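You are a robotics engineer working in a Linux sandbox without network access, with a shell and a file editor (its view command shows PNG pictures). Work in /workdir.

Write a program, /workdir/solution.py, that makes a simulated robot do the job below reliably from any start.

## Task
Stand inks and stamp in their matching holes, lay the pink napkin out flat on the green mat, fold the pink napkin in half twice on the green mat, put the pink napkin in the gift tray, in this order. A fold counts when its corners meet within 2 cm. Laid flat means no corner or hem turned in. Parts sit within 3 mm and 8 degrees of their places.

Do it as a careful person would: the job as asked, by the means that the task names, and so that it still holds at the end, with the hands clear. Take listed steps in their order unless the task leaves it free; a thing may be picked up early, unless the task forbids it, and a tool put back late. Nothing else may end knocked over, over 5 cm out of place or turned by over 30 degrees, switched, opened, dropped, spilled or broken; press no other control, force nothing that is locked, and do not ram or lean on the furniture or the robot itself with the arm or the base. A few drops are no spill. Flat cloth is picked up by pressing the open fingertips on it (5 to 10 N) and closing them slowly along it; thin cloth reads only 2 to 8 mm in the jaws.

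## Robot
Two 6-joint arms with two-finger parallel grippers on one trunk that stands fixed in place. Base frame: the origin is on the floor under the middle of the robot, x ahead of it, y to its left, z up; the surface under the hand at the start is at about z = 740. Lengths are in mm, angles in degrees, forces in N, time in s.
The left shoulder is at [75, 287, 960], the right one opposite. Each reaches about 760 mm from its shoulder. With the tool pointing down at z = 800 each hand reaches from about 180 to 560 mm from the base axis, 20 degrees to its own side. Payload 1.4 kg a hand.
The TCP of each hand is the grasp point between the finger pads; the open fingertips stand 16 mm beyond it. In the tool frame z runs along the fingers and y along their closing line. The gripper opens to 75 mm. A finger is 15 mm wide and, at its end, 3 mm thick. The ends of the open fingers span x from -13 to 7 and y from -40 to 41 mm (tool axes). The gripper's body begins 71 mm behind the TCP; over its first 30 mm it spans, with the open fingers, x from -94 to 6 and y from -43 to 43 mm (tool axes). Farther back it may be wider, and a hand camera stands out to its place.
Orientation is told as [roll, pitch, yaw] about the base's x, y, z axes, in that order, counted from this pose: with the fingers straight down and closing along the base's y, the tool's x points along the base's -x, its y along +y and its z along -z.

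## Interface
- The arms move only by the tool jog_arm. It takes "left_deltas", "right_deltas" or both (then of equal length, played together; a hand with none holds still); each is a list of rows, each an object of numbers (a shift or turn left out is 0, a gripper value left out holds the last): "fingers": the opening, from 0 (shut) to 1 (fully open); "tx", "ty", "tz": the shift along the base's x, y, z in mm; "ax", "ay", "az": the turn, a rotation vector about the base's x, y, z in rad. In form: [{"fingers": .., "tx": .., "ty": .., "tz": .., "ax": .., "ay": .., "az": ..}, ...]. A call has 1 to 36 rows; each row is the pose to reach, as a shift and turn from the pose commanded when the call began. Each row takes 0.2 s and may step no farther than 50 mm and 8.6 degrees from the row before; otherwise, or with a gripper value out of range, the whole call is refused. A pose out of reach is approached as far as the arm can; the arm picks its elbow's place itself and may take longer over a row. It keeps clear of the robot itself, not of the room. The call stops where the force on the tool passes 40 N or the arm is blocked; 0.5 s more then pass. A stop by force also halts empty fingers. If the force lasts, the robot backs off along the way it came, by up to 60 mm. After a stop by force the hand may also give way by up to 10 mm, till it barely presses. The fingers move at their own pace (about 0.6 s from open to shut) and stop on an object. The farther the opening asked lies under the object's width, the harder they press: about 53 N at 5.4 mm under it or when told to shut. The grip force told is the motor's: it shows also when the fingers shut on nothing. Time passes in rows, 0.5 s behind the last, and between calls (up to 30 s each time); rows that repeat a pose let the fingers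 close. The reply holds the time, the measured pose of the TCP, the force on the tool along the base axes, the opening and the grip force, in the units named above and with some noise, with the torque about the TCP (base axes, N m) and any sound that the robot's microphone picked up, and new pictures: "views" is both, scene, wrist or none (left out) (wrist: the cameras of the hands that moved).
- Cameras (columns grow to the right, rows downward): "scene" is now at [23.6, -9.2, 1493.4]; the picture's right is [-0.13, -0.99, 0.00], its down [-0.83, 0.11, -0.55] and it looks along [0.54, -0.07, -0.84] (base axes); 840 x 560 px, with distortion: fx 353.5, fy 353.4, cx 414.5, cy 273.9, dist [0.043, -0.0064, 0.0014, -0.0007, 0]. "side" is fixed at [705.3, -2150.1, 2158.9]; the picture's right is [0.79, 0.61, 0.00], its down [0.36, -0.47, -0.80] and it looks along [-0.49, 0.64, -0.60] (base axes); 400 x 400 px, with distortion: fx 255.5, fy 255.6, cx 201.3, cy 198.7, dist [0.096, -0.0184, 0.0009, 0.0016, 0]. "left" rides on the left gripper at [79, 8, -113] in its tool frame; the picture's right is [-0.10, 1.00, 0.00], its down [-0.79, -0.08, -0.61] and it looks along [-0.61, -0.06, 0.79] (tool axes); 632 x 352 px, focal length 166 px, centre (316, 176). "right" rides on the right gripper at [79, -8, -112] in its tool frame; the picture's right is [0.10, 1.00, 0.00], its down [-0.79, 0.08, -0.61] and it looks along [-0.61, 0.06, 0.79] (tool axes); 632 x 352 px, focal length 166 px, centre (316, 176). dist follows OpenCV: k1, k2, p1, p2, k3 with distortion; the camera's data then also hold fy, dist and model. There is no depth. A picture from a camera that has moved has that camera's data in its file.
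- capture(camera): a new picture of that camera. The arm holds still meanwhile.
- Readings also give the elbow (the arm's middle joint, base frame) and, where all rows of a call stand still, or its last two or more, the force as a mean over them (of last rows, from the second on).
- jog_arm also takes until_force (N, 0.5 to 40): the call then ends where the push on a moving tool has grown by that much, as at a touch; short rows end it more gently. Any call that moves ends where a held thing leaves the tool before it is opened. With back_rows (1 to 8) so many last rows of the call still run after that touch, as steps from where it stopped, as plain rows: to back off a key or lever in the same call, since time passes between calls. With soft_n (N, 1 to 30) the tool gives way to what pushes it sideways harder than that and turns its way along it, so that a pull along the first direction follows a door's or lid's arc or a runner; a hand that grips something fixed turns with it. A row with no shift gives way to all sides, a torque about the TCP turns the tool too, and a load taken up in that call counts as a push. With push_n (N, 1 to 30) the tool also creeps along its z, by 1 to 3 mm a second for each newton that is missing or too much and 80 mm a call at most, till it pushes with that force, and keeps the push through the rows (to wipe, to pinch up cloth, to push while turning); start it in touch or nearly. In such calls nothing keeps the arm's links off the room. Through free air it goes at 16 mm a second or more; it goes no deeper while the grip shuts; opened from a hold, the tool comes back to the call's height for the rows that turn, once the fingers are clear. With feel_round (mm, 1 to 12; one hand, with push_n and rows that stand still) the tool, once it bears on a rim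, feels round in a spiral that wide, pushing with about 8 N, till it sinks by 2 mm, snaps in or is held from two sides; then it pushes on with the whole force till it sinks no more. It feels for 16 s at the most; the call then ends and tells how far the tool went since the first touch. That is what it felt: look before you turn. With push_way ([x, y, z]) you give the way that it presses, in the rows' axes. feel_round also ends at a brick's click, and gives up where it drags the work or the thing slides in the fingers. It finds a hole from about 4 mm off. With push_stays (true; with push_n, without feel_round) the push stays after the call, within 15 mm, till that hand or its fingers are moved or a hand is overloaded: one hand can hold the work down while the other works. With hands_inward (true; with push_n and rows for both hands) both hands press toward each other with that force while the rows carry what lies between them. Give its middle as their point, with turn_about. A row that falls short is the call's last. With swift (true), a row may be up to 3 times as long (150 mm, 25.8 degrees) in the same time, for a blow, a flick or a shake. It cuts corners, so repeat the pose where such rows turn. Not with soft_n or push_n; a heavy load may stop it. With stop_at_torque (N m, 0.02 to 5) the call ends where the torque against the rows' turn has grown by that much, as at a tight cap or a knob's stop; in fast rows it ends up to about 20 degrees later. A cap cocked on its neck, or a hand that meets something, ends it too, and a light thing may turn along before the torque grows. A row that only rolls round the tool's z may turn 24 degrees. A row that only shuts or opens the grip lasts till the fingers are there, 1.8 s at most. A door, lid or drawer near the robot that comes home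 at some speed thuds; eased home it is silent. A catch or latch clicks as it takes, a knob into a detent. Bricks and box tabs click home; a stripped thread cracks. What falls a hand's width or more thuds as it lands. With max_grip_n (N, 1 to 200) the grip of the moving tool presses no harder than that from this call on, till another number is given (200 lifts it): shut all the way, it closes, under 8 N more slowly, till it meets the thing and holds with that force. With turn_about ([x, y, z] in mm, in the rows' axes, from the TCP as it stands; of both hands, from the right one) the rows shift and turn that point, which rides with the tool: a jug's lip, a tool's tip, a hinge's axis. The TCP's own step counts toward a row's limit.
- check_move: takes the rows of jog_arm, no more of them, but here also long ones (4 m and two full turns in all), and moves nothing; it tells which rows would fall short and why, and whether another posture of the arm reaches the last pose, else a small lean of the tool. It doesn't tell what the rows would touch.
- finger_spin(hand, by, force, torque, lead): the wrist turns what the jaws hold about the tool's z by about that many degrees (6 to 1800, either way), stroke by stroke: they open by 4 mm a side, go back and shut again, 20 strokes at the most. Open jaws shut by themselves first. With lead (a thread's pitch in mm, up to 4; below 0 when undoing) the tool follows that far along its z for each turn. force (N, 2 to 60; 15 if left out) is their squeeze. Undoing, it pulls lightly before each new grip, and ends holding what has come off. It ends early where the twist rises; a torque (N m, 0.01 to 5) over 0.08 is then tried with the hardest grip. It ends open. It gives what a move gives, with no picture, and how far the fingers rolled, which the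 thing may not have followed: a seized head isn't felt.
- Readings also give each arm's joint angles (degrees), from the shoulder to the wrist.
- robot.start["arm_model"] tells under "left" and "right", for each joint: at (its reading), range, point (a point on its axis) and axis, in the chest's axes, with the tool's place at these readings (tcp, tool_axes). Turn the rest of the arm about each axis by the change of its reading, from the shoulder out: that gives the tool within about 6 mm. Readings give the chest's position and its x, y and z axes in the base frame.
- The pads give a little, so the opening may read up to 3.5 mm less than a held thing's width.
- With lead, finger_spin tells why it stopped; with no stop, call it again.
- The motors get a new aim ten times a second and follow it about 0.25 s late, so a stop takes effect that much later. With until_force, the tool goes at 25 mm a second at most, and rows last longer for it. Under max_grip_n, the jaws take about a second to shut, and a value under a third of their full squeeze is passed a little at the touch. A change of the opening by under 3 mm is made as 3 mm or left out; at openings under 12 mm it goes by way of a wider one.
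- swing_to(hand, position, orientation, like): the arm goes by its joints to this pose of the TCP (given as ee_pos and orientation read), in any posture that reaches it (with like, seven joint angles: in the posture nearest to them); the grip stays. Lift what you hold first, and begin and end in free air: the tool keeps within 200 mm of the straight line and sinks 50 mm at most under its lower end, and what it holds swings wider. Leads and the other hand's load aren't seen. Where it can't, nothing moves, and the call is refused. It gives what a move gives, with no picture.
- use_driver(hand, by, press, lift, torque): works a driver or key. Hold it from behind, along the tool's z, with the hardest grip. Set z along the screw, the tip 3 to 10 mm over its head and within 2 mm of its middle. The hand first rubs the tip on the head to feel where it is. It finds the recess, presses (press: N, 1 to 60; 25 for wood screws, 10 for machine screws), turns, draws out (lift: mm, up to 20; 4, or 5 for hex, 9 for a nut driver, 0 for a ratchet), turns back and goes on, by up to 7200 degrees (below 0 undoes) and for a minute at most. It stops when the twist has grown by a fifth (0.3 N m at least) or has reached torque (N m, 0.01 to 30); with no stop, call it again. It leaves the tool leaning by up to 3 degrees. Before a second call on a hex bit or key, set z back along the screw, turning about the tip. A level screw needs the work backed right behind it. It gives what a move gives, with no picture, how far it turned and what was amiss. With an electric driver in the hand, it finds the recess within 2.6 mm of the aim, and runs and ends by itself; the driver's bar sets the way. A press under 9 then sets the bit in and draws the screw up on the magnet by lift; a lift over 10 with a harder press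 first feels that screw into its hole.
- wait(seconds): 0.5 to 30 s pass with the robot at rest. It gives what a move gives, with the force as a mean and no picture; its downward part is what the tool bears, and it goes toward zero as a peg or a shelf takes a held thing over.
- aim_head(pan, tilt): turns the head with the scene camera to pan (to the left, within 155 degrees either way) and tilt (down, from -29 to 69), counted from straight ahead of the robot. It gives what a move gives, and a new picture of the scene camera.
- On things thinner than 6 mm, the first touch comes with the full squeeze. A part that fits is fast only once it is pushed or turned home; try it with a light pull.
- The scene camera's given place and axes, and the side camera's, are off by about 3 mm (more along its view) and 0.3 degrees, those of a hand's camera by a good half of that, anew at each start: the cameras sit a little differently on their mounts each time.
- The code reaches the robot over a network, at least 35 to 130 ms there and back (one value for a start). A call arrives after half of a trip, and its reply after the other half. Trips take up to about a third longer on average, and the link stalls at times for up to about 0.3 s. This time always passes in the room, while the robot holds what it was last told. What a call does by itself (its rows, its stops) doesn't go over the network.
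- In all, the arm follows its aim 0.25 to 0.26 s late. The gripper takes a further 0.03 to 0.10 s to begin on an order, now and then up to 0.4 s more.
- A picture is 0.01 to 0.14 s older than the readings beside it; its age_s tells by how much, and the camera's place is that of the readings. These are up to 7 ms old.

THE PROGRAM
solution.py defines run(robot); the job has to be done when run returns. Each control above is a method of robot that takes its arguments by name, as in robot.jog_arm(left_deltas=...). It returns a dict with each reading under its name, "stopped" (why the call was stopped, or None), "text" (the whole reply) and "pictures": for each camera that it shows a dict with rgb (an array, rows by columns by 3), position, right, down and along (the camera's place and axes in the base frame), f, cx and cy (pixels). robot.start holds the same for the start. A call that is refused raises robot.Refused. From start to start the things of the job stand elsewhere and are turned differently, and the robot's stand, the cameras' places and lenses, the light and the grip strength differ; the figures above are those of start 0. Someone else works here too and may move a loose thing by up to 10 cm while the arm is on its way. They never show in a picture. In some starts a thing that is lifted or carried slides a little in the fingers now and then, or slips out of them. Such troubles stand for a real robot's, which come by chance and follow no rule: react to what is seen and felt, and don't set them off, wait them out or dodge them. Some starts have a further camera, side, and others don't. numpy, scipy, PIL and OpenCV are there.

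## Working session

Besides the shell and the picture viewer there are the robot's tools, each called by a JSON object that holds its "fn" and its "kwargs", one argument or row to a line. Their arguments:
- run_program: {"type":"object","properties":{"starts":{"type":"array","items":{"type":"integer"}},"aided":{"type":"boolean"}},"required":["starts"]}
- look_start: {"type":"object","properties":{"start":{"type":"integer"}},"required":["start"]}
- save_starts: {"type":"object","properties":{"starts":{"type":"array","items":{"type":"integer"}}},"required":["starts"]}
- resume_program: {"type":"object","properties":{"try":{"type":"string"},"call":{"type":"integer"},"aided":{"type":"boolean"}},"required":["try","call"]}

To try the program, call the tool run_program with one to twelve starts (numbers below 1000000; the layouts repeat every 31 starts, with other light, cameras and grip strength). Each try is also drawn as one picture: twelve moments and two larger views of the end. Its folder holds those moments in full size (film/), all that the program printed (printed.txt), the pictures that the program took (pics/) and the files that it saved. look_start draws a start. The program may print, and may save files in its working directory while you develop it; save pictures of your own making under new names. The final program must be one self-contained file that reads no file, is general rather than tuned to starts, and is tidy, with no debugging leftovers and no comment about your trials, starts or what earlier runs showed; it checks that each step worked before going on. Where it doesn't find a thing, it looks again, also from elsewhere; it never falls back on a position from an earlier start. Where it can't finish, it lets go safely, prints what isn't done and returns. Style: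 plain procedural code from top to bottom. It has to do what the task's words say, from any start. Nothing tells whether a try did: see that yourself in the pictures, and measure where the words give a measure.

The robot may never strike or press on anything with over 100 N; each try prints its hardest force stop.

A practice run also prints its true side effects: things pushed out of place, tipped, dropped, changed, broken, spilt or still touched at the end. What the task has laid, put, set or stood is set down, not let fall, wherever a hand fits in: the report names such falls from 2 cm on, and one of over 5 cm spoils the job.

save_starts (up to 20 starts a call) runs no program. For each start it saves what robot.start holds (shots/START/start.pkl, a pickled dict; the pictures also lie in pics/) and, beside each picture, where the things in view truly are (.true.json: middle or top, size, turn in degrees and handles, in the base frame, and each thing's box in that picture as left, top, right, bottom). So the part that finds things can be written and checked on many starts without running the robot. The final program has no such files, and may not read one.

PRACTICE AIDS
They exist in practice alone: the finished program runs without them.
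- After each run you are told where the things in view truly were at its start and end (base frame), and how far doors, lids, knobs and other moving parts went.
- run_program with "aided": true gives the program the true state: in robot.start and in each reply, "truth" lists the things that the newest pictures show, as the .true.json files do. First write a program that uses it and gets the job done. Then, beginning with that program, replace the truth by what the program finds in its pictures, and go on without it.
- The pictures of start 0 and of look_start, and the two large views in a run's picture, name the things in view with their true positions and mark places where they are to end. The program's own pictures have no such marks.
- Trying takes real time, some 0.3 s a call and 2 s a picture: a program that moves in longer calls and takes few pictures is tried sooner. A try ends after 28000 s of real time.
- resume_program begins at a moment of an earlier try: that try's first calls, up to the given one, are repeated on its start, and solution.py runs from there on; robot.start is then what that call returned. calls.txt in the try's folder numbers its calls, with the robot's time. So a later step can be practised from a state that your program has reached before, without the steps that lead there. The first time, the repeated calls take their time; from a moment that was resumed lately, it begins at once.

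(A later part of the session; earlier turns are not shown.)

```bash
cd /workdir/dev; cat p5_fold.py
```

```text
# ---------------------------------------------------------------- folding the napkin

def descent(run, hang, trail):
    """The fingertips' way in laying down cloth that hangs so far, as (distance still to go, height, trail).

    It begins at a shallow slope, so that the hems are drawn out behind and not tucked under.
    """
    return (run, hang + 18, trail - 4), (hang - 14, hang - 14, trail), (24, 25, trail), (0, 14, trail)


def off_trunk(S, side, pose):
    """How far the robot itself reckons the hand's camera to be from its trunk."""
    p, R = forward(side, joints_for(S, side, *pose))
    x, _, z = p + R @ [81, 0, -118]
    return max(x - TRUNK_X, z - TRUNK_Z)


def carrying(S, side, frame, hold, ahead, height, trail):
    """The best (cost, pose) for a hand in a frame, with its fingers trailing along x by about trail degrees.

    hold is the hand's (y in the frame, yaw in the frame, lean).
    """
    aside, turn, lean = hold
    point, yaw, best = from_frame(frame, [ahead, aside], MAT_Z + height), max(np.degrees(frame[2]) + turn, -122), (np.inf, None)
    for roll in sorted(range(-48, 49, 4), key=lambda roll: abs(roll - trail)):
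        if abs(roll - trail) / 5 < best[0]:
            pose = tips_at(point, tool(yaw, lean, -np.sign(turn) * roll))
            cost = min(strain(S, side, pose, SHUT_HAND), 300 - margin(S, side, *pose)) + abs(roll - trail) / 5
            cost += 2 * max(43 - off_trunk(S, side, pose), 0)
            best = min(best, (cost, pose), key=lambda entry: entry[0])
    return best


def plan_fold(S, start, choices, opening, frames, costs, hang, trail):
    """The cheapest (cost, frame, holds, descent) for pinching in the start frame and laying down in one of these frames.

    choices lists the (cost, holds) to choose from.
    """
    def effort(frame, holds, stage):
        found = {side: carrying(S, side, frame, hold, *stage) for side, hold in holds.items()}
        return found['left'][0] + found['right'][0] + crowding(S, {side: found[side][1] for side in SIDES})

    points, options, best = hand_points(opening), [], (np.inf, None, None, None)
    for cost, holds in choices:
        poses = [{side: tips_at(from_frame(start, [0, aside], MAT_Z + z), tool(np.degrees(start[2]) + turn, lean))
                  for side, (aside, turn, lean) in holds.items()} for z in (-6, 50)]
        options.append((cost + sum(max(strain(S, side, pair[side], points) for pair in poses) for side in SIDES)
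                        + crowding(S, poses[0]), holds))
    for pinching, holds in sorted(options, key=lambda option: option[0])[:6]:
        for cost, frame in zip(costs + pinching, frames):
            cost += 2 * effort(frame, holds, (0, 14, trail)) if cost < best[0] else 0
            for short in (0, 30, 60, 90):
                if cost + short / 4 < best[0]:
                    way = descent(300 - short, hang, trail)
                    best = min(best, (cost + short / 4 + effort(frame, holds, way[0]), frame, holds, way), key=lambda entry: entry[0])
    return best


def likeliest(S, frames, footprint, extra, count=24):
    """Those of these frames, and their costs, in which a footprint lies best on the mat and clear of the tray."""
    costs = frame_costs(S, frames, footprint, [], 1.0, extra)
    return frames[np.argsort(costs)[:count]], np.sort(costs)[:count]


def plan_first_fold(S, line):
    """The (cost, frame, holds, descent, start frame) for lifting the flat napkin by its left and right edge, and laying it aslant."""
    corners = four_corners(line)
    start, half = abreast((corners[1] + corners[2]) / 2, (corners[0] + corners[3]) / 2)
    frames = grid(S['mat'][0] + np.arange(-155, 51, 15), S['mat'][1] + np.arange(-75, 181, 15), np.radians([-43, -47]))
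    far = np.linalg.norm(in_frames(frames, [(60, 0)])[:, 0] - arm_base('right'), axis=1)
    frames, costs = likeliest(S, frames, oblong(12, 108, 126), np.abs(frames[:, 1] - 60) / 15 + 3 * np.maximum(far - 505, 0), 90)
    choices = [((left + right) / 3, {'left': (half - 20, -90, left), 'right': (20 - half, 90, right)})
               for left, right in grid(range(1, 20, 6), range(1, 20, 6))]
    return *plan_fold(S, start, choices, 44, frames, costs, 149, 40), start


def plan_second_fold(S, line):
    """The same for lifting the doubled napkin by its long edges, and laying it toward the robot."""
    corners = four_corners(line)
    first = np.linalg.norm(corners - np.roll(corners, 1, 0), axis=1).argmax()
    middles = ((corners + np.roll(corners, 1, 0)) / 2)[[first, first - 2]]
    start, half = abreast(*sorted(middles, key=lambda middle: -middle[1]))
    frames = grid(np.arange(340, 461, 20), S['mat'][1] + np.arange(-120, 121, 20), np.radians([-20, -10, 0, 10]))
    frames, costs = likeliest(S, frames, oblong(-30, 130, 78), np.abs(frames - [380, -30, -0.1]) @ [0.1, 0.1, 15], 40)
    choices = [((left + right) / 4 + 90 - turn, {'left': (half - 20, -90, left), 'right': (20 - half, turn, right)})
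               for left, right, turn in grid(range(16, 41, 4), range(4, 33, 4), (90, 86, 82, 76))]
    return *plan_fold(S, start, choices, 70, frames, costs, 138, 48), start


def fold(S, plan, opening, force, widen, thickest, doubled=False):
    """Pinches the napkin at both ends of its middle line, lifts it so that it hangs doubled, and lays it down.

    A pinch that has missed, or has caught a lump thicker than thickest, is spread out again.
    """
    _, frame, holds, stages, start = plan
    bites = {side: (from_frame(start, [0, aside], 0)[:2], np.degrees(start[2]) + turn, lean) for side, (aside, turn, lean) in holds.items()}
    def log(t, f): say(t, to_frame(f, corners(S)).T.round().astype(int).tolist(), (nap()[:, 2] - 742).astype(int), [width(S, side) for side in SIDES], [miss(S, side).round().astype(int).tolist() for side in SIDES])  #DEV
    say('fold', round(plan[0]), start * [1, 1, 57.3], frame * [1, 1, 57.3], {s: np.round(h).tolist() for s, h in holds.items()}, stages[0]); log('before', start); S['last'] = frame  #DEV
    if not pinch(S, bites, opening, force, play=(7, 4), doubled=doubled) or max(width(S, side) for side in SIDES) > thickest:
        if press(S, bites, 3):
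            grip(S, dict.fromkeys(SIDES, np.linspace(8, opening, 6)), rows=7)
        lift_off(S)
        return
    log('pinched', start)  #DEV
    holds = {side: (aside + np.sign(aside) * widen, turn, lean) for side, (aside, turn, lean) in holds.items()}

    def sweep(way, **options):
        paths = {side: [carrying(S, side, where, hold, *stage)[1] for where, stage in way] for side, hold in holds.items()}
        return move(S, paths, **options) and all(holds_cloth(S, side) for side in SIDES)

    ahead, height, trail = stages[0]
    top = np.r_[from_frame(frame, [ahead, 0], 0)[:2], frame[2]]
    up = [(start + (top - start) * share, (0, height + 20 * (1 - share ** 2), trail * share)) for share in np.linspace(0, 1, 7)]
    if not (sweep([(start, (0, height / 2, 0)), up[0]], step=24) and sweep(up[1:], step=26, turn=5, hold=3)):
        return
    settle(S, SIDES, 4, 1)
    log('hanging', frame)  #DEV
    down = [(frame, np.add(a, np.subtract(b, a) * share)) for a, b in zip(stages, stages[1:]) for share in (0.5, 1)]
    if not sweep(down[:2], step=26, hold=1): return  #DEV
    log('touched', frame); keep(S, head_picture(S), 'hang'); down = down[2:]  #DEV
    if sweep(down, step=26, hold=2):
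        log('laid', frame)  #DEV
        S['let go at'] = [tips(S, side) for side in SIDES]
        grip(S, dict.fromkeys(SIDES, 22))
        sweep([(frame, (-opening / 2 - 4, 16, stages[-1][2]))], step=10)


def misfit(line, length, breadth):
    """By how many mm an outline differs from an oblong of this size."""
    sides = sorted(cv2.minAreaRect(np.float32(line))[1])
    return max(abs(sides[0] - breadth), abs(sides[1] - length), abs(area(line) - length * breadth) / length)


def look_at_fold(S):
    release(S, opening=26, height=14)
    line = look_at_napkin(S, z=CLOTH_Z + 2)
    judged(S, line); checkpoint(S, '%s_%d' % (S['tag'], DEV['calls']))  #DEV
    return line


def open_corner(line):
    """The frame between the tips of the packet's layers, with its x out along the diagonal, and how far they lie apart."""
    corners = four_corners(line)
    k = ((corners - corners.mean(0)) @ toward(-50)).argmax()
    way = heading(corners[k] - corners[k - 2])
    first, second = (line[(line @ toward(way + turn)).argmax()] for turn in (-30, 30))
    return np.r_[(first + second) / 2, np.radians(way)], np.linalg.norm(first - second) - 4


def nudge(S, corner, depth, opening, by, force):
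    """Sets a fingertip on the layers that stick out at either side of the open corner, and draws them together."""
    spot, options = from_frame(corner, [-depth, 0], 0)[:2], []
    for side, yaw in itertools.product(SIDES, np.degrees(corner[2]) + [0, 180]):
        cost, lean = stance(S, side, spot, wrap(yaw), opening)
        options.append((cost, side, (spot, wrap(yaw), lean)))
    cost, side, bite = min(options, key=lambda option: option[0])
    if cost < 100 and come_down(S, {side: bite}, opening, 16):
        press_at(S, {side: bite}, force)
        openings = np.linspace(opening, opening - by, max(int(by / 4), 1) + 1)[1:]
        say('nudging', side, np.r_[tuple(bite)], S['misses'], miss(S, side), gaps())  #DEV
        grip(S, {side: openings}, rows=len(openings) + 2)
        say('nudged', width(S, side), gaps())  #DEV
        lift_off(S, [side])


def even_up(S, line):
    """Draws the layers together where they fan out at the packet's open corner.  Gives the new outline."""
    for least in (12, 18):
        corner, gap = open_corner(line)
        if gap > least:
            gap = min(gap, 40)
            nudge(S, corner, 13, gap + 11, max(0.9 * (gap - 4), 8), 10)
            line = look_at_napkin(S, z=CLOTH_Z + 2)
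            S['tag'] = 'nudged%d>%d' % (gap, open_corner(line)[1]); judged(S, line)  #DEV
    return line


def fold_twice(S):
    """Lays the napkin flat and folds it twice, beginning anew if a fold turns out badly.  Gives the packet's outline."""
    loose = []
    while True:
        line, plan = lay_flat(S, loose)
        checkpoint(S, 'flat%d' % DEV['calls']); S['tag'] = 'fold1'  #DEV
        fold(S, plan, 44, 7, 3, 12)
        line, loose = look_at_fold(S), []
        for thickest in (5.5, 7, 12):
            if misfit(line, 316, 158) < 11 + 14 * haste(S) ** 2 and (plan := plan_second_fold(S, line))[0] < 300:
                S['tag'] = 'fold2'  #DEV
                fold(S, plan, 70, 10, -1, thickest, doubled=True)
                line = look_at_fold(S)
                loose = [from_frame(plan[1], [135, -75], 0)[:2]] if misfit(line, 158, 156) < 32 else []
        if loose:
            line = even_up(S, line)
            if misfit(line, 158, 156) < 16 + 24 * haste(S) ** 2:
                return line
```

```bash
cd /workdir/dev; cat p6_tray.py p7_main.py
```

```text
# ---------------------------------------------------------------- moving the tray, and putting the napkin in it

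# Where the tray can be held: (u, v) on a wall and the wall's way in degrees.
WALL_GRIPS = ([(u, v, way) for u in (-103, 103) for v in (-45, -15, 20, 60, 105) for way in (-90, 90)]
              + [(u, 138, way) for u in (-60, 0, 60) for way in (0, 180)])
WALL_OPENING = 20.0
# The way of the fingertips in towing the packet in, as (distance from the middle of the tray's floor, height).
TOW = ((180, 50), (100, 52), (20, 36), (-50, 20), (-106, 16))


def with_tray(S, frame):
    """The scene as it would be with the tray in another frame."""
    scene = dict(S, tray=frame)
    scene['feet'] = {colour: hole_place(scene, colour) for colour in S['placed']}
    return scene


def on_wall(frame, hold, height):
    """The left hand's pose with its fingertips astride the tray's wall, at a height over the rim."""
    u, v, way, lean = hold
    return tips_at(from_frame(frame, [u, v], RIM_Z + height), tool(np.degrees(frame[2]) + way, lean))


def way_between(start, goal, count):
    return np.linspace(start, np.r_[goal[:2], start[2] + wrap(goal[2] - start[2], 2 * np.pi)], count)


def wall_grip(S, goal, packet=None):
    """The best (cost, hold) for carrying the tray to a frame, with the fingers clear of a packet that lies in it."""
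    points = hand_points(WALL_OPENING)
    points, best = points[points[:, 2] < -20], (np.inf, None)
    scenes = [with_tray(S, frame) for frame in way_between(S['tray'], goal, 3)]
    for u, v, way in WALL_GRIPS:
        bias = np.hypot(u, v + 30) / 6 - 17 + abs(v + 30) / 15
        if packet is not None:
            bias += 3 * max(22 - np.linalg.norm(packet - from_frame(S['tray'], [u, v], 0)[:2], axis=1).min(), 0)
        for lean in sorted(range(-15, 42, 4), key=lambda lean: abs(lean - 5)):
            cost = bias + abs(lean - 5) / 5
            for scene in scenes:
                if cost < best[0]:
                    cost += max(strain(scene, 'left', on_wall(scene['tray'], (u, v, way, lean), z), points) for z in (-16, 40))
            best = min(best, (cost, (u, v, way, lean)), key=lambda entry: entry[0])
    return best


def carry_tray(S, goal, packet=None):
    """Lifts the tray a little by its wall and sets it down in another frame."""
    cost, hold = wall_grip(S, goal, packet)
    say('carry tray', S['tray'] * [1, 1, 57.3], goal * [1, 1, 57.3], cost, hold)  #DEV
    frames = way_between(S['tray'], goal, 6)
    if cost > 150 or not travel(S, 'left', on_wall(frames[0], hold, 15), hold=1, fingers={'left': WALL_OPENING}):
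        return
    settle(S, ['left'], 2, 3)
    move(S, {'left': on_wall(frames[0], hold, -15)}, step=10, hold=1)
    settle(S, ['left'], 2.5, 2)
    if miss(S, 'left')[2] < 6:
        grip(S, {'left': [13, 7, 0, 0]}, rows=4)
        say('wall', width(S, 'left'), miss(S, 'left'))  #DEV
        if (0.9 < width(S, 'left') < 9 and move(S, {'left': on_wall(frames[0], hold, 3)}, step=6, hold=1)
                and move(S, {'left': [on_wall(frame, hold, 3) for frame in frames[1:]]}, step=12, turn=3, hold=2)):
            settle(S, ['left'], 3, 2)
        p, R = S['aim']['left']
        move(S, {'left': (at(p, on_wall(goal, hold, -17)[0][2]), R)}, step=6, hold=2)
    let_go(S, 'left', WALL_OPENING)


def move_tray(S, goal, within=12.0, loaded=False):
    """Brings the tray to a frame and checks that it got there.  loaded: the folded napkin lies in it."""
    for count in range(5):
        pic = look_for_tray(S)
        off = S['tray'] - goal
        say('tray off', off[:2], wrap(np.degrees(off[2])))  #DEV
        if np.linalg.norm(off[:2]) < within and abs(wrap(np.degrees(off[2]))) < within / 2:
            return True
        if count < 4:
            packet = napkin_outline(pic, S['mat'], FLOOR_Z + 10) if loaded else None
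            steps = [frame for frame in way_between(S['tray'], goal, 4)[:0:-1] if wall_grip(S, frame, packet)[0] < 90]
            carry_tray(S, steps[0] if steps else goal, packet)
    return False


def tray_faults(S, frames):
    """By how many mm the tray, in each of these frames, would come too near the wall, the trunk or the table's edge."""
    rim = in_frames(frames, oblong(-TRAY_HALF[0], *TRAY_HALF))
    return np.maximum([rim[..., 1].max(1) - S['mat'][1] - WALL_FROM_MAT + 25, TRUNK_X + 25 - rim[..., 0].min(1),
                       S['mat'][0] - 165 - frames[:, 0]], 0).sum(0)


def make_room(S):
    """Moves the tray to the left where it, or what stands in it, is in the way of the work on the mat."""
    def lack(frames):
        rim = in_frames(frames, oblong(-TRAY_HALF[0], *TRAY_HALF))[..., 1].min(1)
        holes = in_frames(frames, list(HOLES.values()))[..., 1].min(1)
        return np.maximum(max(S['mat'][1] + 200, 130) - rim, max(S['mat'][1] + 230, 230) - holes)

    if lack(S['tray'][None])[0] > 0:
        changes = grid([-40, 0, 40], np.arange(10, 330, 10), np.radians(np.arange(-90, 91, 10)))
        frames = S['tray'] + changes
        costs = 2 * np.maximum(lack(frames) + 25, 0) + 5 * tray_faults(S, frames) + np.abs(changes) @ [0.1, 0.1, 12]
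        move_tray(S, min(frames[np.argsort(costs)[:12]], key=lambda frame: wall_grip(S, frame)[0] // 20), 20)


def closed_corner(line):
    """The frame at the packet's near left corner, where all its layers join; its x runs along the diagonal."""
    corners = four_corners(line)
    middle = corners.mean(0)
    corner = corners[((corners - middle) @ toward(115)).argmax()]
    frame = np.r_[corner, np.radians(heading(middle - corner))]
    return np.r_[from_frame(frame, [to_frame(frame, line)[:, 0].min(), 0], 0)[:2], frame[2]]


def towing(S, frame, ahead, height):
    """The pose of the left hand with its fingertips on a frame's x axis, and closing along it."""
    point, yaw = from_frame(frame, [ahead, 0], MAT_Z + height), wrap(np.degrees(frame[2]) + 110, 180) - 20
    return max((tips_at(point, tool(yaw, lean)) for lean in range(4, 42, 2)), key=lambda pose: min(margin(S, 'left', *pose), 8))


def nip(S, corner, inside):
    """Grips the packet's corner: one finger rests on it, and the other one comes up to that from outside."""
    openings = np.linspace(inside + 10, 0, 7)
    above = [towing(S, corner, inside - openings[0] / 2, height) for height in (50, 15)]
    if not (travel(S, 'left', above[0], hold=1, fingers={'left': openings[0]}) and move(S, {'left': above[1]}, step=15, hold=1)):
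        return False
    settle(S, ['left'], 2, 3)
    a = nap()  #DEV
    poses = [pressing(S, 'left', towing(S, corner, inside - opening / 2, 2), 2.5) for opening in openings]
    move(S, {'left': poses[0]}, step=8, hold=2)
    if not move(S, {'left': poses[1:]}, hold=2, fingers={'left': openings[1:]}):
        grip(S, {'left': 0})
    say('nip', inside, corner * [1, 1, 57.3], width(S, 'left'), to_frame(corner, tips(S, 'left')), gaps().max(), (to_frame(corner, nap()) - to_frame(corner, a)).T.round().tolist())  #DEV
    return move(S, {'left': towing(S, corner, inside - 8, 12)}, step=8, hold=1) and holds_cloth(S, 'left')


def lane(tray, slant):
    """The frame in the middle of the tray's floor whose x runs to one (slant 1) or the other (-1) of its free corners."""
    return np.r_[from_frame(tray, FLOOR_MIDDLE, 0)[:2], tray[2] + np.radians(90 + 45 * slant)]


def dock(S, corner):
    """The frame for the tray that has a free corner just before the packet's corner, and the slant of the lane from there."""
    options = []
    for swerve, slant in grid(np.arange(-40, 21, 4), [-1, 1]):
        way = corner[2] + np.radians(swerve)
        turn = way - np.radians(90 + 45 * slant)
        frame = np.r_[from_frame(np.r_[from_frame(np.r_[corner[:2], way], [-190, 0], 0)[:2], turn], -FLOOR_MIDDLE, 0)[:2], turn]
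        cost = abs(swerve) / 2 + abs(wrap(np.degrees(turn - S['tray'][2]))) / 15 + tray_faults(S, frame[None])[0] / 2
        cost += strain(with_tray(S, frame), 'left', towing(S, lane(frame, slant), *TOW[-1]), hand_points(20))
        options.append((cost, frame, slant, swerve))
    say('dock', [(round(c), (f * [1, 1, 57.3]).round().tolist(), int(w), int(v)) for c, f, w, v in sorted(options, key=lambda o: o[0])[:3]])  #DEV
    options = sorted(options, key=lambda option: option[0])[:5]
    return min(options, key=lambda option: option[0] + min(wall_grip(S, option[1])[0], 60))[1:3]


def put_in_tray(S, line):
    """Brings the tray up to the packet, and tows that by its closed corner over the wall.  True if it lies neatly inside."""
    for inside in (25, 28, 25, 31):
        look_for_tray(S)
        frame, slant = dock(S, closed_corner(line))
        if not move_tray(S, frame, 14):
            raise Trouble('the tray cannot be brought up to the napkin')
        line = look_at_napkin(S, z=CLOTH_Z + 4)
        checkpoint(S, 'staged%d' % DEV['calls'])  #DEV
        S['last'] = lane(S['tray'], slant)  #DEV
        if misfit(line, 158, 156) > 22:
            return False
        if nip(S, closed_corner(line), inside):
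            move(S, {'left': [towing(S, lane(S['tray'], slant), *stage) for stage in TOW]}, step=10, turn=4, hold=2)
        release(S, ['left'], 20, 12)
        S['tag'] = 'tray'  #DEV
        line = look_at_napkin(S, z=CLOTH_Z + 4)
        judged(S, line)  #DEV
        if off_tray(S, line).min() < 1:
            return lies_in_tray(S, line)
    return False


def lies_in_tray(S, line):
    say('in tray', within_floor(S, line).min().round(), misfit(line, 160, 156))  #DEV
    return within_floor(S, line).min() > -12 and misfit(line, 160, 156) < 30


def take_out(S):
    """Lifts a napkin that has come to lie badly off the tray, and lays it on the mat."""
    for _ in range(4):
        look_for_tray(S)
        line = look_at_napkin(S)
        if off_tray(S, line).min() > 0:
            return
        cost, *bite = bite_near(S, 'left', line, line.mean(0) + S['dice'].normal(0, 15, 2))
        frame = best_frame(S, frames_round(S, np.arange(0, 360, 30)), oblong(0, 300, 80), [('left', (0, 0), 500), ('left', (330, 0), 520)])
        if cost < np.inf and pinch(S, {'left': bite}, 34, 6):
            lay(S, frame, 330, {'left': (0, None)})
        release(S)


# ---------------------------------------------------------------- the job

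STEPS = ['standing the inks and the stamp in their holes', 'laying the napkin flat', 'folding it twice', 'putting it in the tray']


def pack_napkin(S, undone):
    """Folds the napkin and puts it in the tray, and strikes these steps off the list of what is undone."""
    for _ in range(3):
        make_room(S)
        line = fold_twice(S)
        checkpoint(S, 'twice%d' % DEV['calls'])  #DEV
        undone[:] = STEPS[3:]
        if put_in_tray(S, line):
            undone.clear()
            return
        if haste(S) > 0.7:
            break
        undone[:] = STEPS[1:]
        take_out(S)
    raise Trouble('the napkin does not come to lie neatly in the tray')


def finish(S, undone):
    """Carries the tray back to where it stood, and checks that the parts and the napkin are still in their places."""
    if not move_tray(S, S['tray home'], 16, loaded=True):
        undone.append('carrying the tray back')
    survey(S)
    if len(S['placed']) < len(PARTS) and STEPS[0] not in undone:
        undone.insert(0, STEPS[0])
    S['tag'] = 'home'  #DEV
    if STEPS[3] not in undone and not lies_in_tray(S, look_at_napkin(S, z=CLOTH_Z + 4)):
        undone.append(STEPS[3])
    judged(S, look_at_napkin(S, z=CLOTH_Z + 4))  #DEV


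def let_go_safely(S, trouble):
    print('Trouble:', trouble)
    release(S, [side for side in SIDES if 'tray' in S and holds_cloth(S, side)])
    withdraw(S)


def run(robot):
    robot = Wrap(robot)  #DEV
    S = begin(robot)
    undone = list(STEPS)
    try:
        get_ready(S)
        stand_parts(S)
        checkpoint(S, 'parts')  #DEV
        undone.pop(0)
        pack_napkin(S, undone)
    except (Trouble, robot.Refused) as trouble:
        let_go_safely(S, trouble)
    except Exception: print(traceback.format_exc() + ' \n' * 1100); return  #DEV
    try:
        if 'tray home' in S:
            finish(S, undone)
    except (Trouble, robot.Refused) as trouble:
        undone.append('the last check')
        let_go_safely(S, trouble)
    except Exception: print(traceback.format_exc() + ' \n' * 1100); return  #DEV
    withdraw(S)
    print('Not done: ' + '; '.join(undone) if undone else 'Done.')
    print(' \n' * 1100)  #DEV
```

```bash
cd /workdir/dev; cat p4_cloth.py | head -330
```

```text
# ---------------------------------------------------------------- seeing the napkin

NAPKIN = 312.0
CLOTH_Z = 744.0
SHUT_HAND = hand_points(10)
PRESS_REACH = (275.0, 690.0)


def resampled(line, spacing=2.0):
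    closed = np.vstack([line, line[:1]])
    run = np.r_[0, np.cumsum(np.linalg.norm(np.diff(closed, axis=0), axis=1))]
    return np.stack([np.interp(np.arange(0, run[-1], spacing), run, closed[:, k]) for k in (0, 1)], 1)


def napkin_outline(pic, mat, z=CLOTH_Z):
    """The napkin's outline at a height, anticlockwise with a point every 2 mm, or None."""
    low = mat[:2] + [-300, -640]
    cells = low + 2.0 * np.moveaxis(np.indices((350, 600)), 0, -1)
    pixels = project(pic, np.dstack([cells, np.full(cells.shape[:2], z)]))
    mask = ((sample(likeness(pic, 'pink'), pixels) > 0.5) & in_picture(pic, pixels)).astype(np.uint8)
    mask = cv2.morphologyEx(cv2.morphologyEx(mask, cv2.MORPH_CLOSE, square(3)), cv2.MORPH_OPEN, square(3))
    line = max(cv2.findContours(mask, cv2.RETR_EXTERNAL, cv2.CHAIN_APPROX_NONE)[0], key=cv2.contourArea, default=None)
    if line is None or cv2.contourArea(line) < 1000:
        return None
    line = low + 2.0 * line[:, 0, ::-1]
    line = resampled(gaussian_filter1d(line, 1.5, axis=0, mode='wrap')[::1 if area(line) > 0 else -1])
    outward = unit(np.roll(line, -2, 0) - np.roll(line, 2, 0))[:, ::-1] * [1, -1]
    offsets = np.arange(-7, 7.1, 1.0)
    scans = line[:, None] + outward[:, None] * offsets[:, None]
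    colours = sample(smooth(pic, 0.7) / pic['white'], project(pic, np.dstack([scans, np.full(scans.shape[:2], z)])))
    pinkness = colours @ [1, -2, 1]
    fall = pinkness[:, :-4] - pinkness[:, 4:]
    weights = np.maximum(fall - 0.6 * fall.max(1, keepdims=True), 0) + 1e-9
    shifts = gaussian_filter1d(weights @ offsets[2:-2] / weights.sum(1), 1.5, mode='wrap')
    return resampled(line + outward * shifts[:, None])


def area(line):
    return cv2.contourArea(np.float32(line), True)


def depth_in(line, points):
    """How far points lie inside an outline."""
    line = np.float32(line[::2])
    return np.array([cv2.pointPolygonTest(line, (float(x), float(y)), True) for x, y in points[:, :2]])


def corner_at(line, index):
    """The corner near a point of the outline: its tip, its angle, its two edges' ways and how far they run straight."""
    line = np.roll(line, -index, 0)
    ways, middles, runs = [], [], []
    for edge in (line, line[::-1]):
        middle = edge[4:22].mean(0)
        way = np.linalg.svd(edge[4:22] - middle)[2][0]
        way *= np.sign(way @ (middle - line[0]))
        run = 22
        while run < min(170, len(edge) // 2):
            chord = unit(edge[run] - edge[4])
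            if np.abs((edge[4:run] - edge[4]) @ [chord[1], -chord[0]]).max() > 4:
                break
            run += 1
        ways, middles, runs = ways + [way], middles + [middle], runs + [2.0 * run]
    angle = (heading(ways[1]) - heading(ways[0])) % 360
    tip = line[0]
    if 50 < angle < 130:
        tip = middles[0] + ways[0] * np.linalg.solve(np.c_[ways[0], -ways[1]], middles[1] - middles[0])[0]
    return {'tip': tip, 'angle': angle, 'ways': ways, 'runs': runs, 'blunt': np.linalg.norm(line - tip, axis=1).min(),
            'index': index}


def corners_of(line):
    """All corners that stick out of the outline."""
    ahead, behind = unit(np.roll(line, -12, 0) - line), unit(line - np.roll(line, 12, 0))
    turn = np.degrees(np.arctan2(behind[:, 0] * ahead[:, 1] - behind[:, 1] * ahead[:, 0], (ahead * behind).sum(1)))
    peaks = np.flatnonzero((turn == maximum_filter1d(turn, 21, mode='wrap')) & (turn > min(35, turn.max() - 1)))
    return [corner_at(line, index) for index in peaks]


def doubt(corner):
    """How unlike a flat corner of the napkin a corner of its outline is."""
    return abs(corner['angle'] - 90) + 3 * max(corner['blunt'] - 3, 0) + sum(max(90 - run, 0) for run in corner['runs']) / 4


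def edge_doubt(line, first, second):
    """How unlike an edge of the napkin the outline is from one of its corners to another."""
    stretch = np.roll(line, -first['index'], 0)[:(second['index'] - first['index']) % len(line)]
    chord, surplus = second['tip'] - first['tip'], 2.0 * len(stretch) - 305
    bulge = np.ptp((stretch - first['tip']) @ unit([chord[1], -chord[0]]))
    return (doubt(first) + doubt(second) + bulge) / 2 + max(surplus, -0.3 * surplus) + max(np.linalg.norm(chord) - 315, 0)


def four_corners(line):
    """Where the four straight sides that fit an outline meet, anticlockwise from the far right."""
    box = cv2.boxPoints(cv2.minAreaRect(np.float32(line))).astype(float)
    box = box[np.argsort([(heading(corner - box.mean(0)) + 90) % 360 for corner in box])]
    sides = []
    for start, end in zip(box, np.roll(box, -1, 0)):
        along, inward = to_frame(np.r_[start, np.radians(heading(end - start))], line).T
        size, breadth = np.linalg.norm(end - start), inward.max()
        near = line[(np.abs(along - size / 2) < 0.38 * size) & (inward < breadth / 4)]
        sides.append(cv2.fitLine(np.float32(near if len(near) > 5 else [start, end]), cv2.DIST_HUBER, 2, 0.01, 0.01).reshape(2, 2))
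    return np.array([b + v * np.linalg.solve(np.c_[u, -v], b - a)[1] for (u, a), (v, b) in zip(np.roll(sides, 1, 0), sides)])


def frame_of(corners):
    ahead = unit(corners[0] + corners[1] - corners[2] - corners[3])
    left = unit(corners[1] + corners[2] - corners[0] - corners[3])
    return np.r_[corners.mean(0), np.radians(heading(ahead + [left[1], -left[0]]))]


def bluntness(line):
    """By how many mm an outline falls short of each of its four corners."""
    return np.linalg.norm(line[:, None] - four_corners(line), axis=2).min(0)


def roughness(line):
    """By how many mm the worst corner, hem or side of an outline falls short of the flat napkin's."""
    corners = four_corners(line)
    dent = depth_in(resampled(corners), line).max()
    notch = depth_in(resampled(cv2.convexHull(np.float32(line))[:, 0]), line).max()
    short = NAPKIN - np.linalg.norm(corners - np.roll(corners, 1, 0), axis=1).min()
    return max(dent, 0.7 * bluntness(line).max(), notch, 0.7 * short, NAPKIN - area(line) / NAPKIN)


def look_at_napkin(S, sides=tuple(SIDES), z=CLOTH_Z):
    """Takes these hands out of the way and gives the napkin's outline."""
    withdraw(S, sides)
    pic = head_picture(S)
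    line = napkin_outline(pic, S['mat'], z)
    keep(S, dict(pic, line=line), S.get('tag', ''))  #DEV
    naplog(S.get('tag', ''))  #DEV
    if line is None:
        raise Trouble('the napkin is not in view')
    return line


# ---------------------------------------------------------------- handling the napkin

def stance(S, side, xy, yaw, opening):
    """The cost and the lean with which a hand that faces yaw can press its fingertips on the table at a point."""
    points, best = hand_points(opening), (np.inf, None)
    for lean in sorted(range(-15, 55, 3), key=lambda lean: abs(lean - 4)):
        cost = abs(lean - 4) / 3
        if cost < best[0]:
            low, high = (tips_at(at(xy, MAT_Z + z), tool(yaw, lean)) for z in (-14, 60))
            spare = min(margin(S, side, *low), margin(S, side, *high))
            if spare > 3:
                gap = min(room(S, side, low, points), room(S, side, high, points))
                best = min(best, (cost + 0.6 * max(12 - spare, 0) + max(8 - gap, 0) + 20 * max(-gap, 0), lean),
                           key=lambda entry: entry[0])
    return best


def bite_near(S, side, line, target, yaw=None, opening=34.0, inset=13.0):
    """The best (cost, point, yaw, lean) for pinching near a target with both fingertips on the napkin."""
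    yaw = heading(target - arm_base(side)) if yaw is None else yaw
    spots = target + grid(np.arange(-57, 58, 3), np.arange(-57, 58, 3))
    spots = spots[depth_in(line, spots) > inset]
    best = (np.inf, None, None, None)
    for turn in sorted(range(-90, 91, 15), key=abs):
        if abs(turn) / 10 < best[0]:
            half = toward(yaw + turn + 90) * opening / 2
            good = spots[np.minimum(depth_in(line, spots + half), depth_in(line, spots - half)) > inset]
            if len(good):
                spot = good[np.linalg.norm(good - target, axis=1).argmin()]
                effort, lean = stance(S, side, spot, yaw + turn, opening)
                cost = effort + abs(turn) / 10 + max(np.linalg.norm(spot - target) - 36, 0) / 2
                best = min(best, (cost, spot, yaw + turn, lean), key=lambda entry: entry[0])
    return best


def crowding(S, poses):
    gap = apart(S, poses)
    return max(15 - gap, 0) / 2 + 5 * max(3 - gap, 0)


def abreast(first, second):
    """The frame that has these points on its y axis, the first one to the left, and half their distance."""
    return np.r_[(first + second) / 2, np.radians(wrap(heading(first - second) - 90))], np.linalg.norm(first - second) / 2


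def pressing(S, side, pose, force):
    """The pose to aim at so that the fingertips press straight down with a force where this pose puts them."""
    q = joints_for(S, side, *pose)
    heights = [p[2] + TIP * R[2, 2] for p, R in (forward(side, q + change) for change in 1e-3 * np.eye(7, 6))]
    return true_pose(side, S['model'][side], q - force * (np.array(heights[:6]) - heights[6]) / STIFFNESS)


def over(bites, height):
    """The poses that have the fingertips at a height over the mat at each (point, yaw, lean[, roll])."""
    return {side: tips_at(at(xy, MAT_Z + height), tool(*angles)) for side, (xy, *angles) in bites.items()}


def come_down(S, bites, opening, height=10.0):
    """Brings the open fingertips to just above the cloth, two hands from their own sides.  False if they did not get there."""
    for side, (p, R) in over(bites, 70).items():
        if np.linalg.norm(p - S['aim'][side][0]) > 70:
            near = len(bites) == 2 and apart(S, over(bites, 70)) < 90
            if not travel(S, side, (p + near * np.array([-25, 80 * SIDES[side], 0]), R), fingers={side: opening}):
                return False
    way = {side: [over(bites, z)[side] for z in (55, 35)] for side in bites}
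    if not (move(S, way, hold=1, fingers=dict.fromkeys(bites, opening)) and move(S, over(bites, height), step=15, hold=1)):
        return False
    settle(S, bites, 2, 3)
    return True


def press(S, bites, force):
    return move(S, {side: [pose, pressing(S, side, pose, force)] for side, pose in over(bites, 0).items()}, step=10, hold=2)


def press_at(S, bites, force, play=(4.5, 2.2)):
    """Presses the open fingertips on the cloth, and sets them down anew where they stand amiss by more than play."""
    aims = dict(bites)
    for count in range(4):
        while not press(S, aims, force) and force > 12:
            force *= 0.85
        misses = {side: tips(S, side) - xy for side, (xy, *_) in bites.items()}
        amiss = [side for side in bites if (np.abs(to_frame(np.r_[0, 0, np.radians(bites[side][1])], misses[side])) > play).any()]
        S['misses'] = (S['misses'] if count else []) + [[to_frame(np.r_[0, 0, np.radians(bites[side][1])], misses[side]).round().astype(int).tolist() for side in bites]]  #DEV
        if not amiss or count == 3:
            return
        move(S, over(aims, 9), step=10, hold=1)
        aims.update({side: (aims[side][0] - 0.7 * misses[side], *aims[side][1:]) for side in amiss})
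        move(S, over(aims, 9), hold=1)


def close_slowly(S, bites, opening, force=0):
    """Closes the fingers along the cloth.  Where a stop halts them, they press anew with this force and go on."""
    for _ in range(10):
        rows = max(round((max(width(S, side) for side in bites) - opening) / 5), 0) + 1
        steps = {side: np.linspace(width(S, side), opening, rows + 1)[1:] for side in bites}
        if grip(S, {side: np.where(step < 4, 0, step) for side, step in steps.items()}, rows=rows):
            return
        if force:
            press(S, bites, force)


def pinch_once(S, bites, opening, force, play, doubled=False):
    """Doubled cloth is only gathered under pressure, and gripped without, so that its layers do not slide apart."""
    if not come_down(S, bites, opening):
        return
    press_at(S, bites, force, play)
    close_slowly(S, bites, 28 if doubled else 0, force)
    if doubled:
        move(S, over(bites, 14), hold=2)
        move(S, over(bites, 5), hold=1)
        settle(S, bites, 1.5, 2)
        close_slowly(S, bites, 0)
    move(S, {side: [pose, over(bites, 28)[side]] for side, pose in over(bites, 5 if doubled else 4).items()}, step=12, hold=1)
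    say('pinch', opening, force, [(side[0], np.r_[tuple(b)].round().astype(int).tolist()) for side, b in bites.items()], S['misses'], [width(S, side) for side in bites])  #DEV


def pinch(S, bites, opening, force, middle=None, play=(4.5, 2.2), doubled=False):
    """Presses the open fingertips on the cloth at each (point, yaw, lean), shuts them and lifts a little.

    A hand that comes up empty tries again wider and harder, and a little nearer to the middle if that is given.
    """
    pinch_once(S, bites, opening, force, play, doubled)
    again = {side: (xy if middle is None else xy + 9 * unit(middle - xy), *angles)
             for side, (xy, *angles) in bites.items() if not holds_cloth(S, side)}
    if again:
        pinch_once(S, again, min(opening + 10, 74), force + 4, play)
    return all(holds_cloth(S, side) for side in bites)


def holds_cloth(S, side):
    return 0.9 < width(S, side) < 22


def tips(S, side):
    p, R = hand(S, side)
    return (p + TIP * R[:, 2])[:2]


def aloft(S, side, xy, z, yaw=None):
    """The pose with the fingertips at a point, or as near to it as the arm reaches."""
    xy = np.array(xy[:2], float)
    while not (found := reaching(S, side, at(xy, z), yaw, np.interp(xy[0], (270, 310), (-8, 2)), 6)):
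        xy -= 5 * unit(xy - arm_base(side) - 450 * unit(xy - arm_base(side)))
    return tips_at(at(xy, z), tool(*found))


def frames_round(S, turns):
    return grid(np.arange(230, 720, 5), S['mat'][1] + np.arange(-420, 150, 5), np.radians(turns))


def in_frames(frames, points):
    """The same points laid out in each of many frames."""
    c, s = np.cos(frames[:, 2:]), np.sin(frames[:, 2:])
    u, v = np.array(points, float).T
    return np.dstack([frames[:, :1] + c * u - s * v, frames[:, 1:2] + s * u + c * v])


def oblong(back, front, half):
    return np.array([(back, -half), (front, -half), (front, half), (back, half)], float)


def frame_costs(S, frames, footprint, reaches, on_mat=0.0, extra=0.0):
    """For each frame, how badly a footprint keeps clear of the tray and these (side, point, limit) are in reach."""
    covered = in_frames(frames, resampled(np.array(footprint, float), 25))
    gaps = off_tray(S, covered)
    cost = extra + 2 * np.maximum(S['mat'][:2] + [-205, -420] - covered, 0).max((1, 2))
    cost += on_mat * np.maximum(np.abs(to_frame(S['mat'], in_frames(frames, footprint))) - MAT_SIZE / 2 + 25, 0).max(1).sum(1)
    cost += 0.3 * np.maximum(25 - gaps.min(1), 0) ** 2 + 40 * (gaps < 1).sum(1)
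    for side, point, limit in reaches:
        point = in_frames(frames, [point])[:, 0]
        far = np.linalg.norm(point - arm_base(side), axis=1)
        cost += np.maximum(far - limit, 0) ** 2 / 100 + np.maximum(260 - far, 0) + np.maximum(265 - point[:, 0], 0)
    return cost


def best_frame(S, frames, *wishes):
    return frames[frame_costs(S, frames, *wishes).argmin()]


def lift(S, goals, length):
    """Takes the hands that hold the napkin up to these poses; two hands turn about their middle."""
    def spread_of(poses):
        spots = np.array([p + TIP * R[:, 2] for p, R in poses])[:, :2]
        return spots.mean(0), spots - spots.mean(0)

    starts = [S['aim'][side] for side in goals]
    least = min(np.linalg.norm(spread_of(poses)[1][0]) for poses in (starts, goals.values()))
    paths = {side: [(p + UP * 50, R)] for side, (p, R) in zip(goals, starts)}
    for share, height in ((0.3, 0.55), (0.65, 0.85)):
        poses = [between(start, goal, share) for start, goal in zip(starts, goals.values())]
        middle, offsets = spread_of(poses)
```

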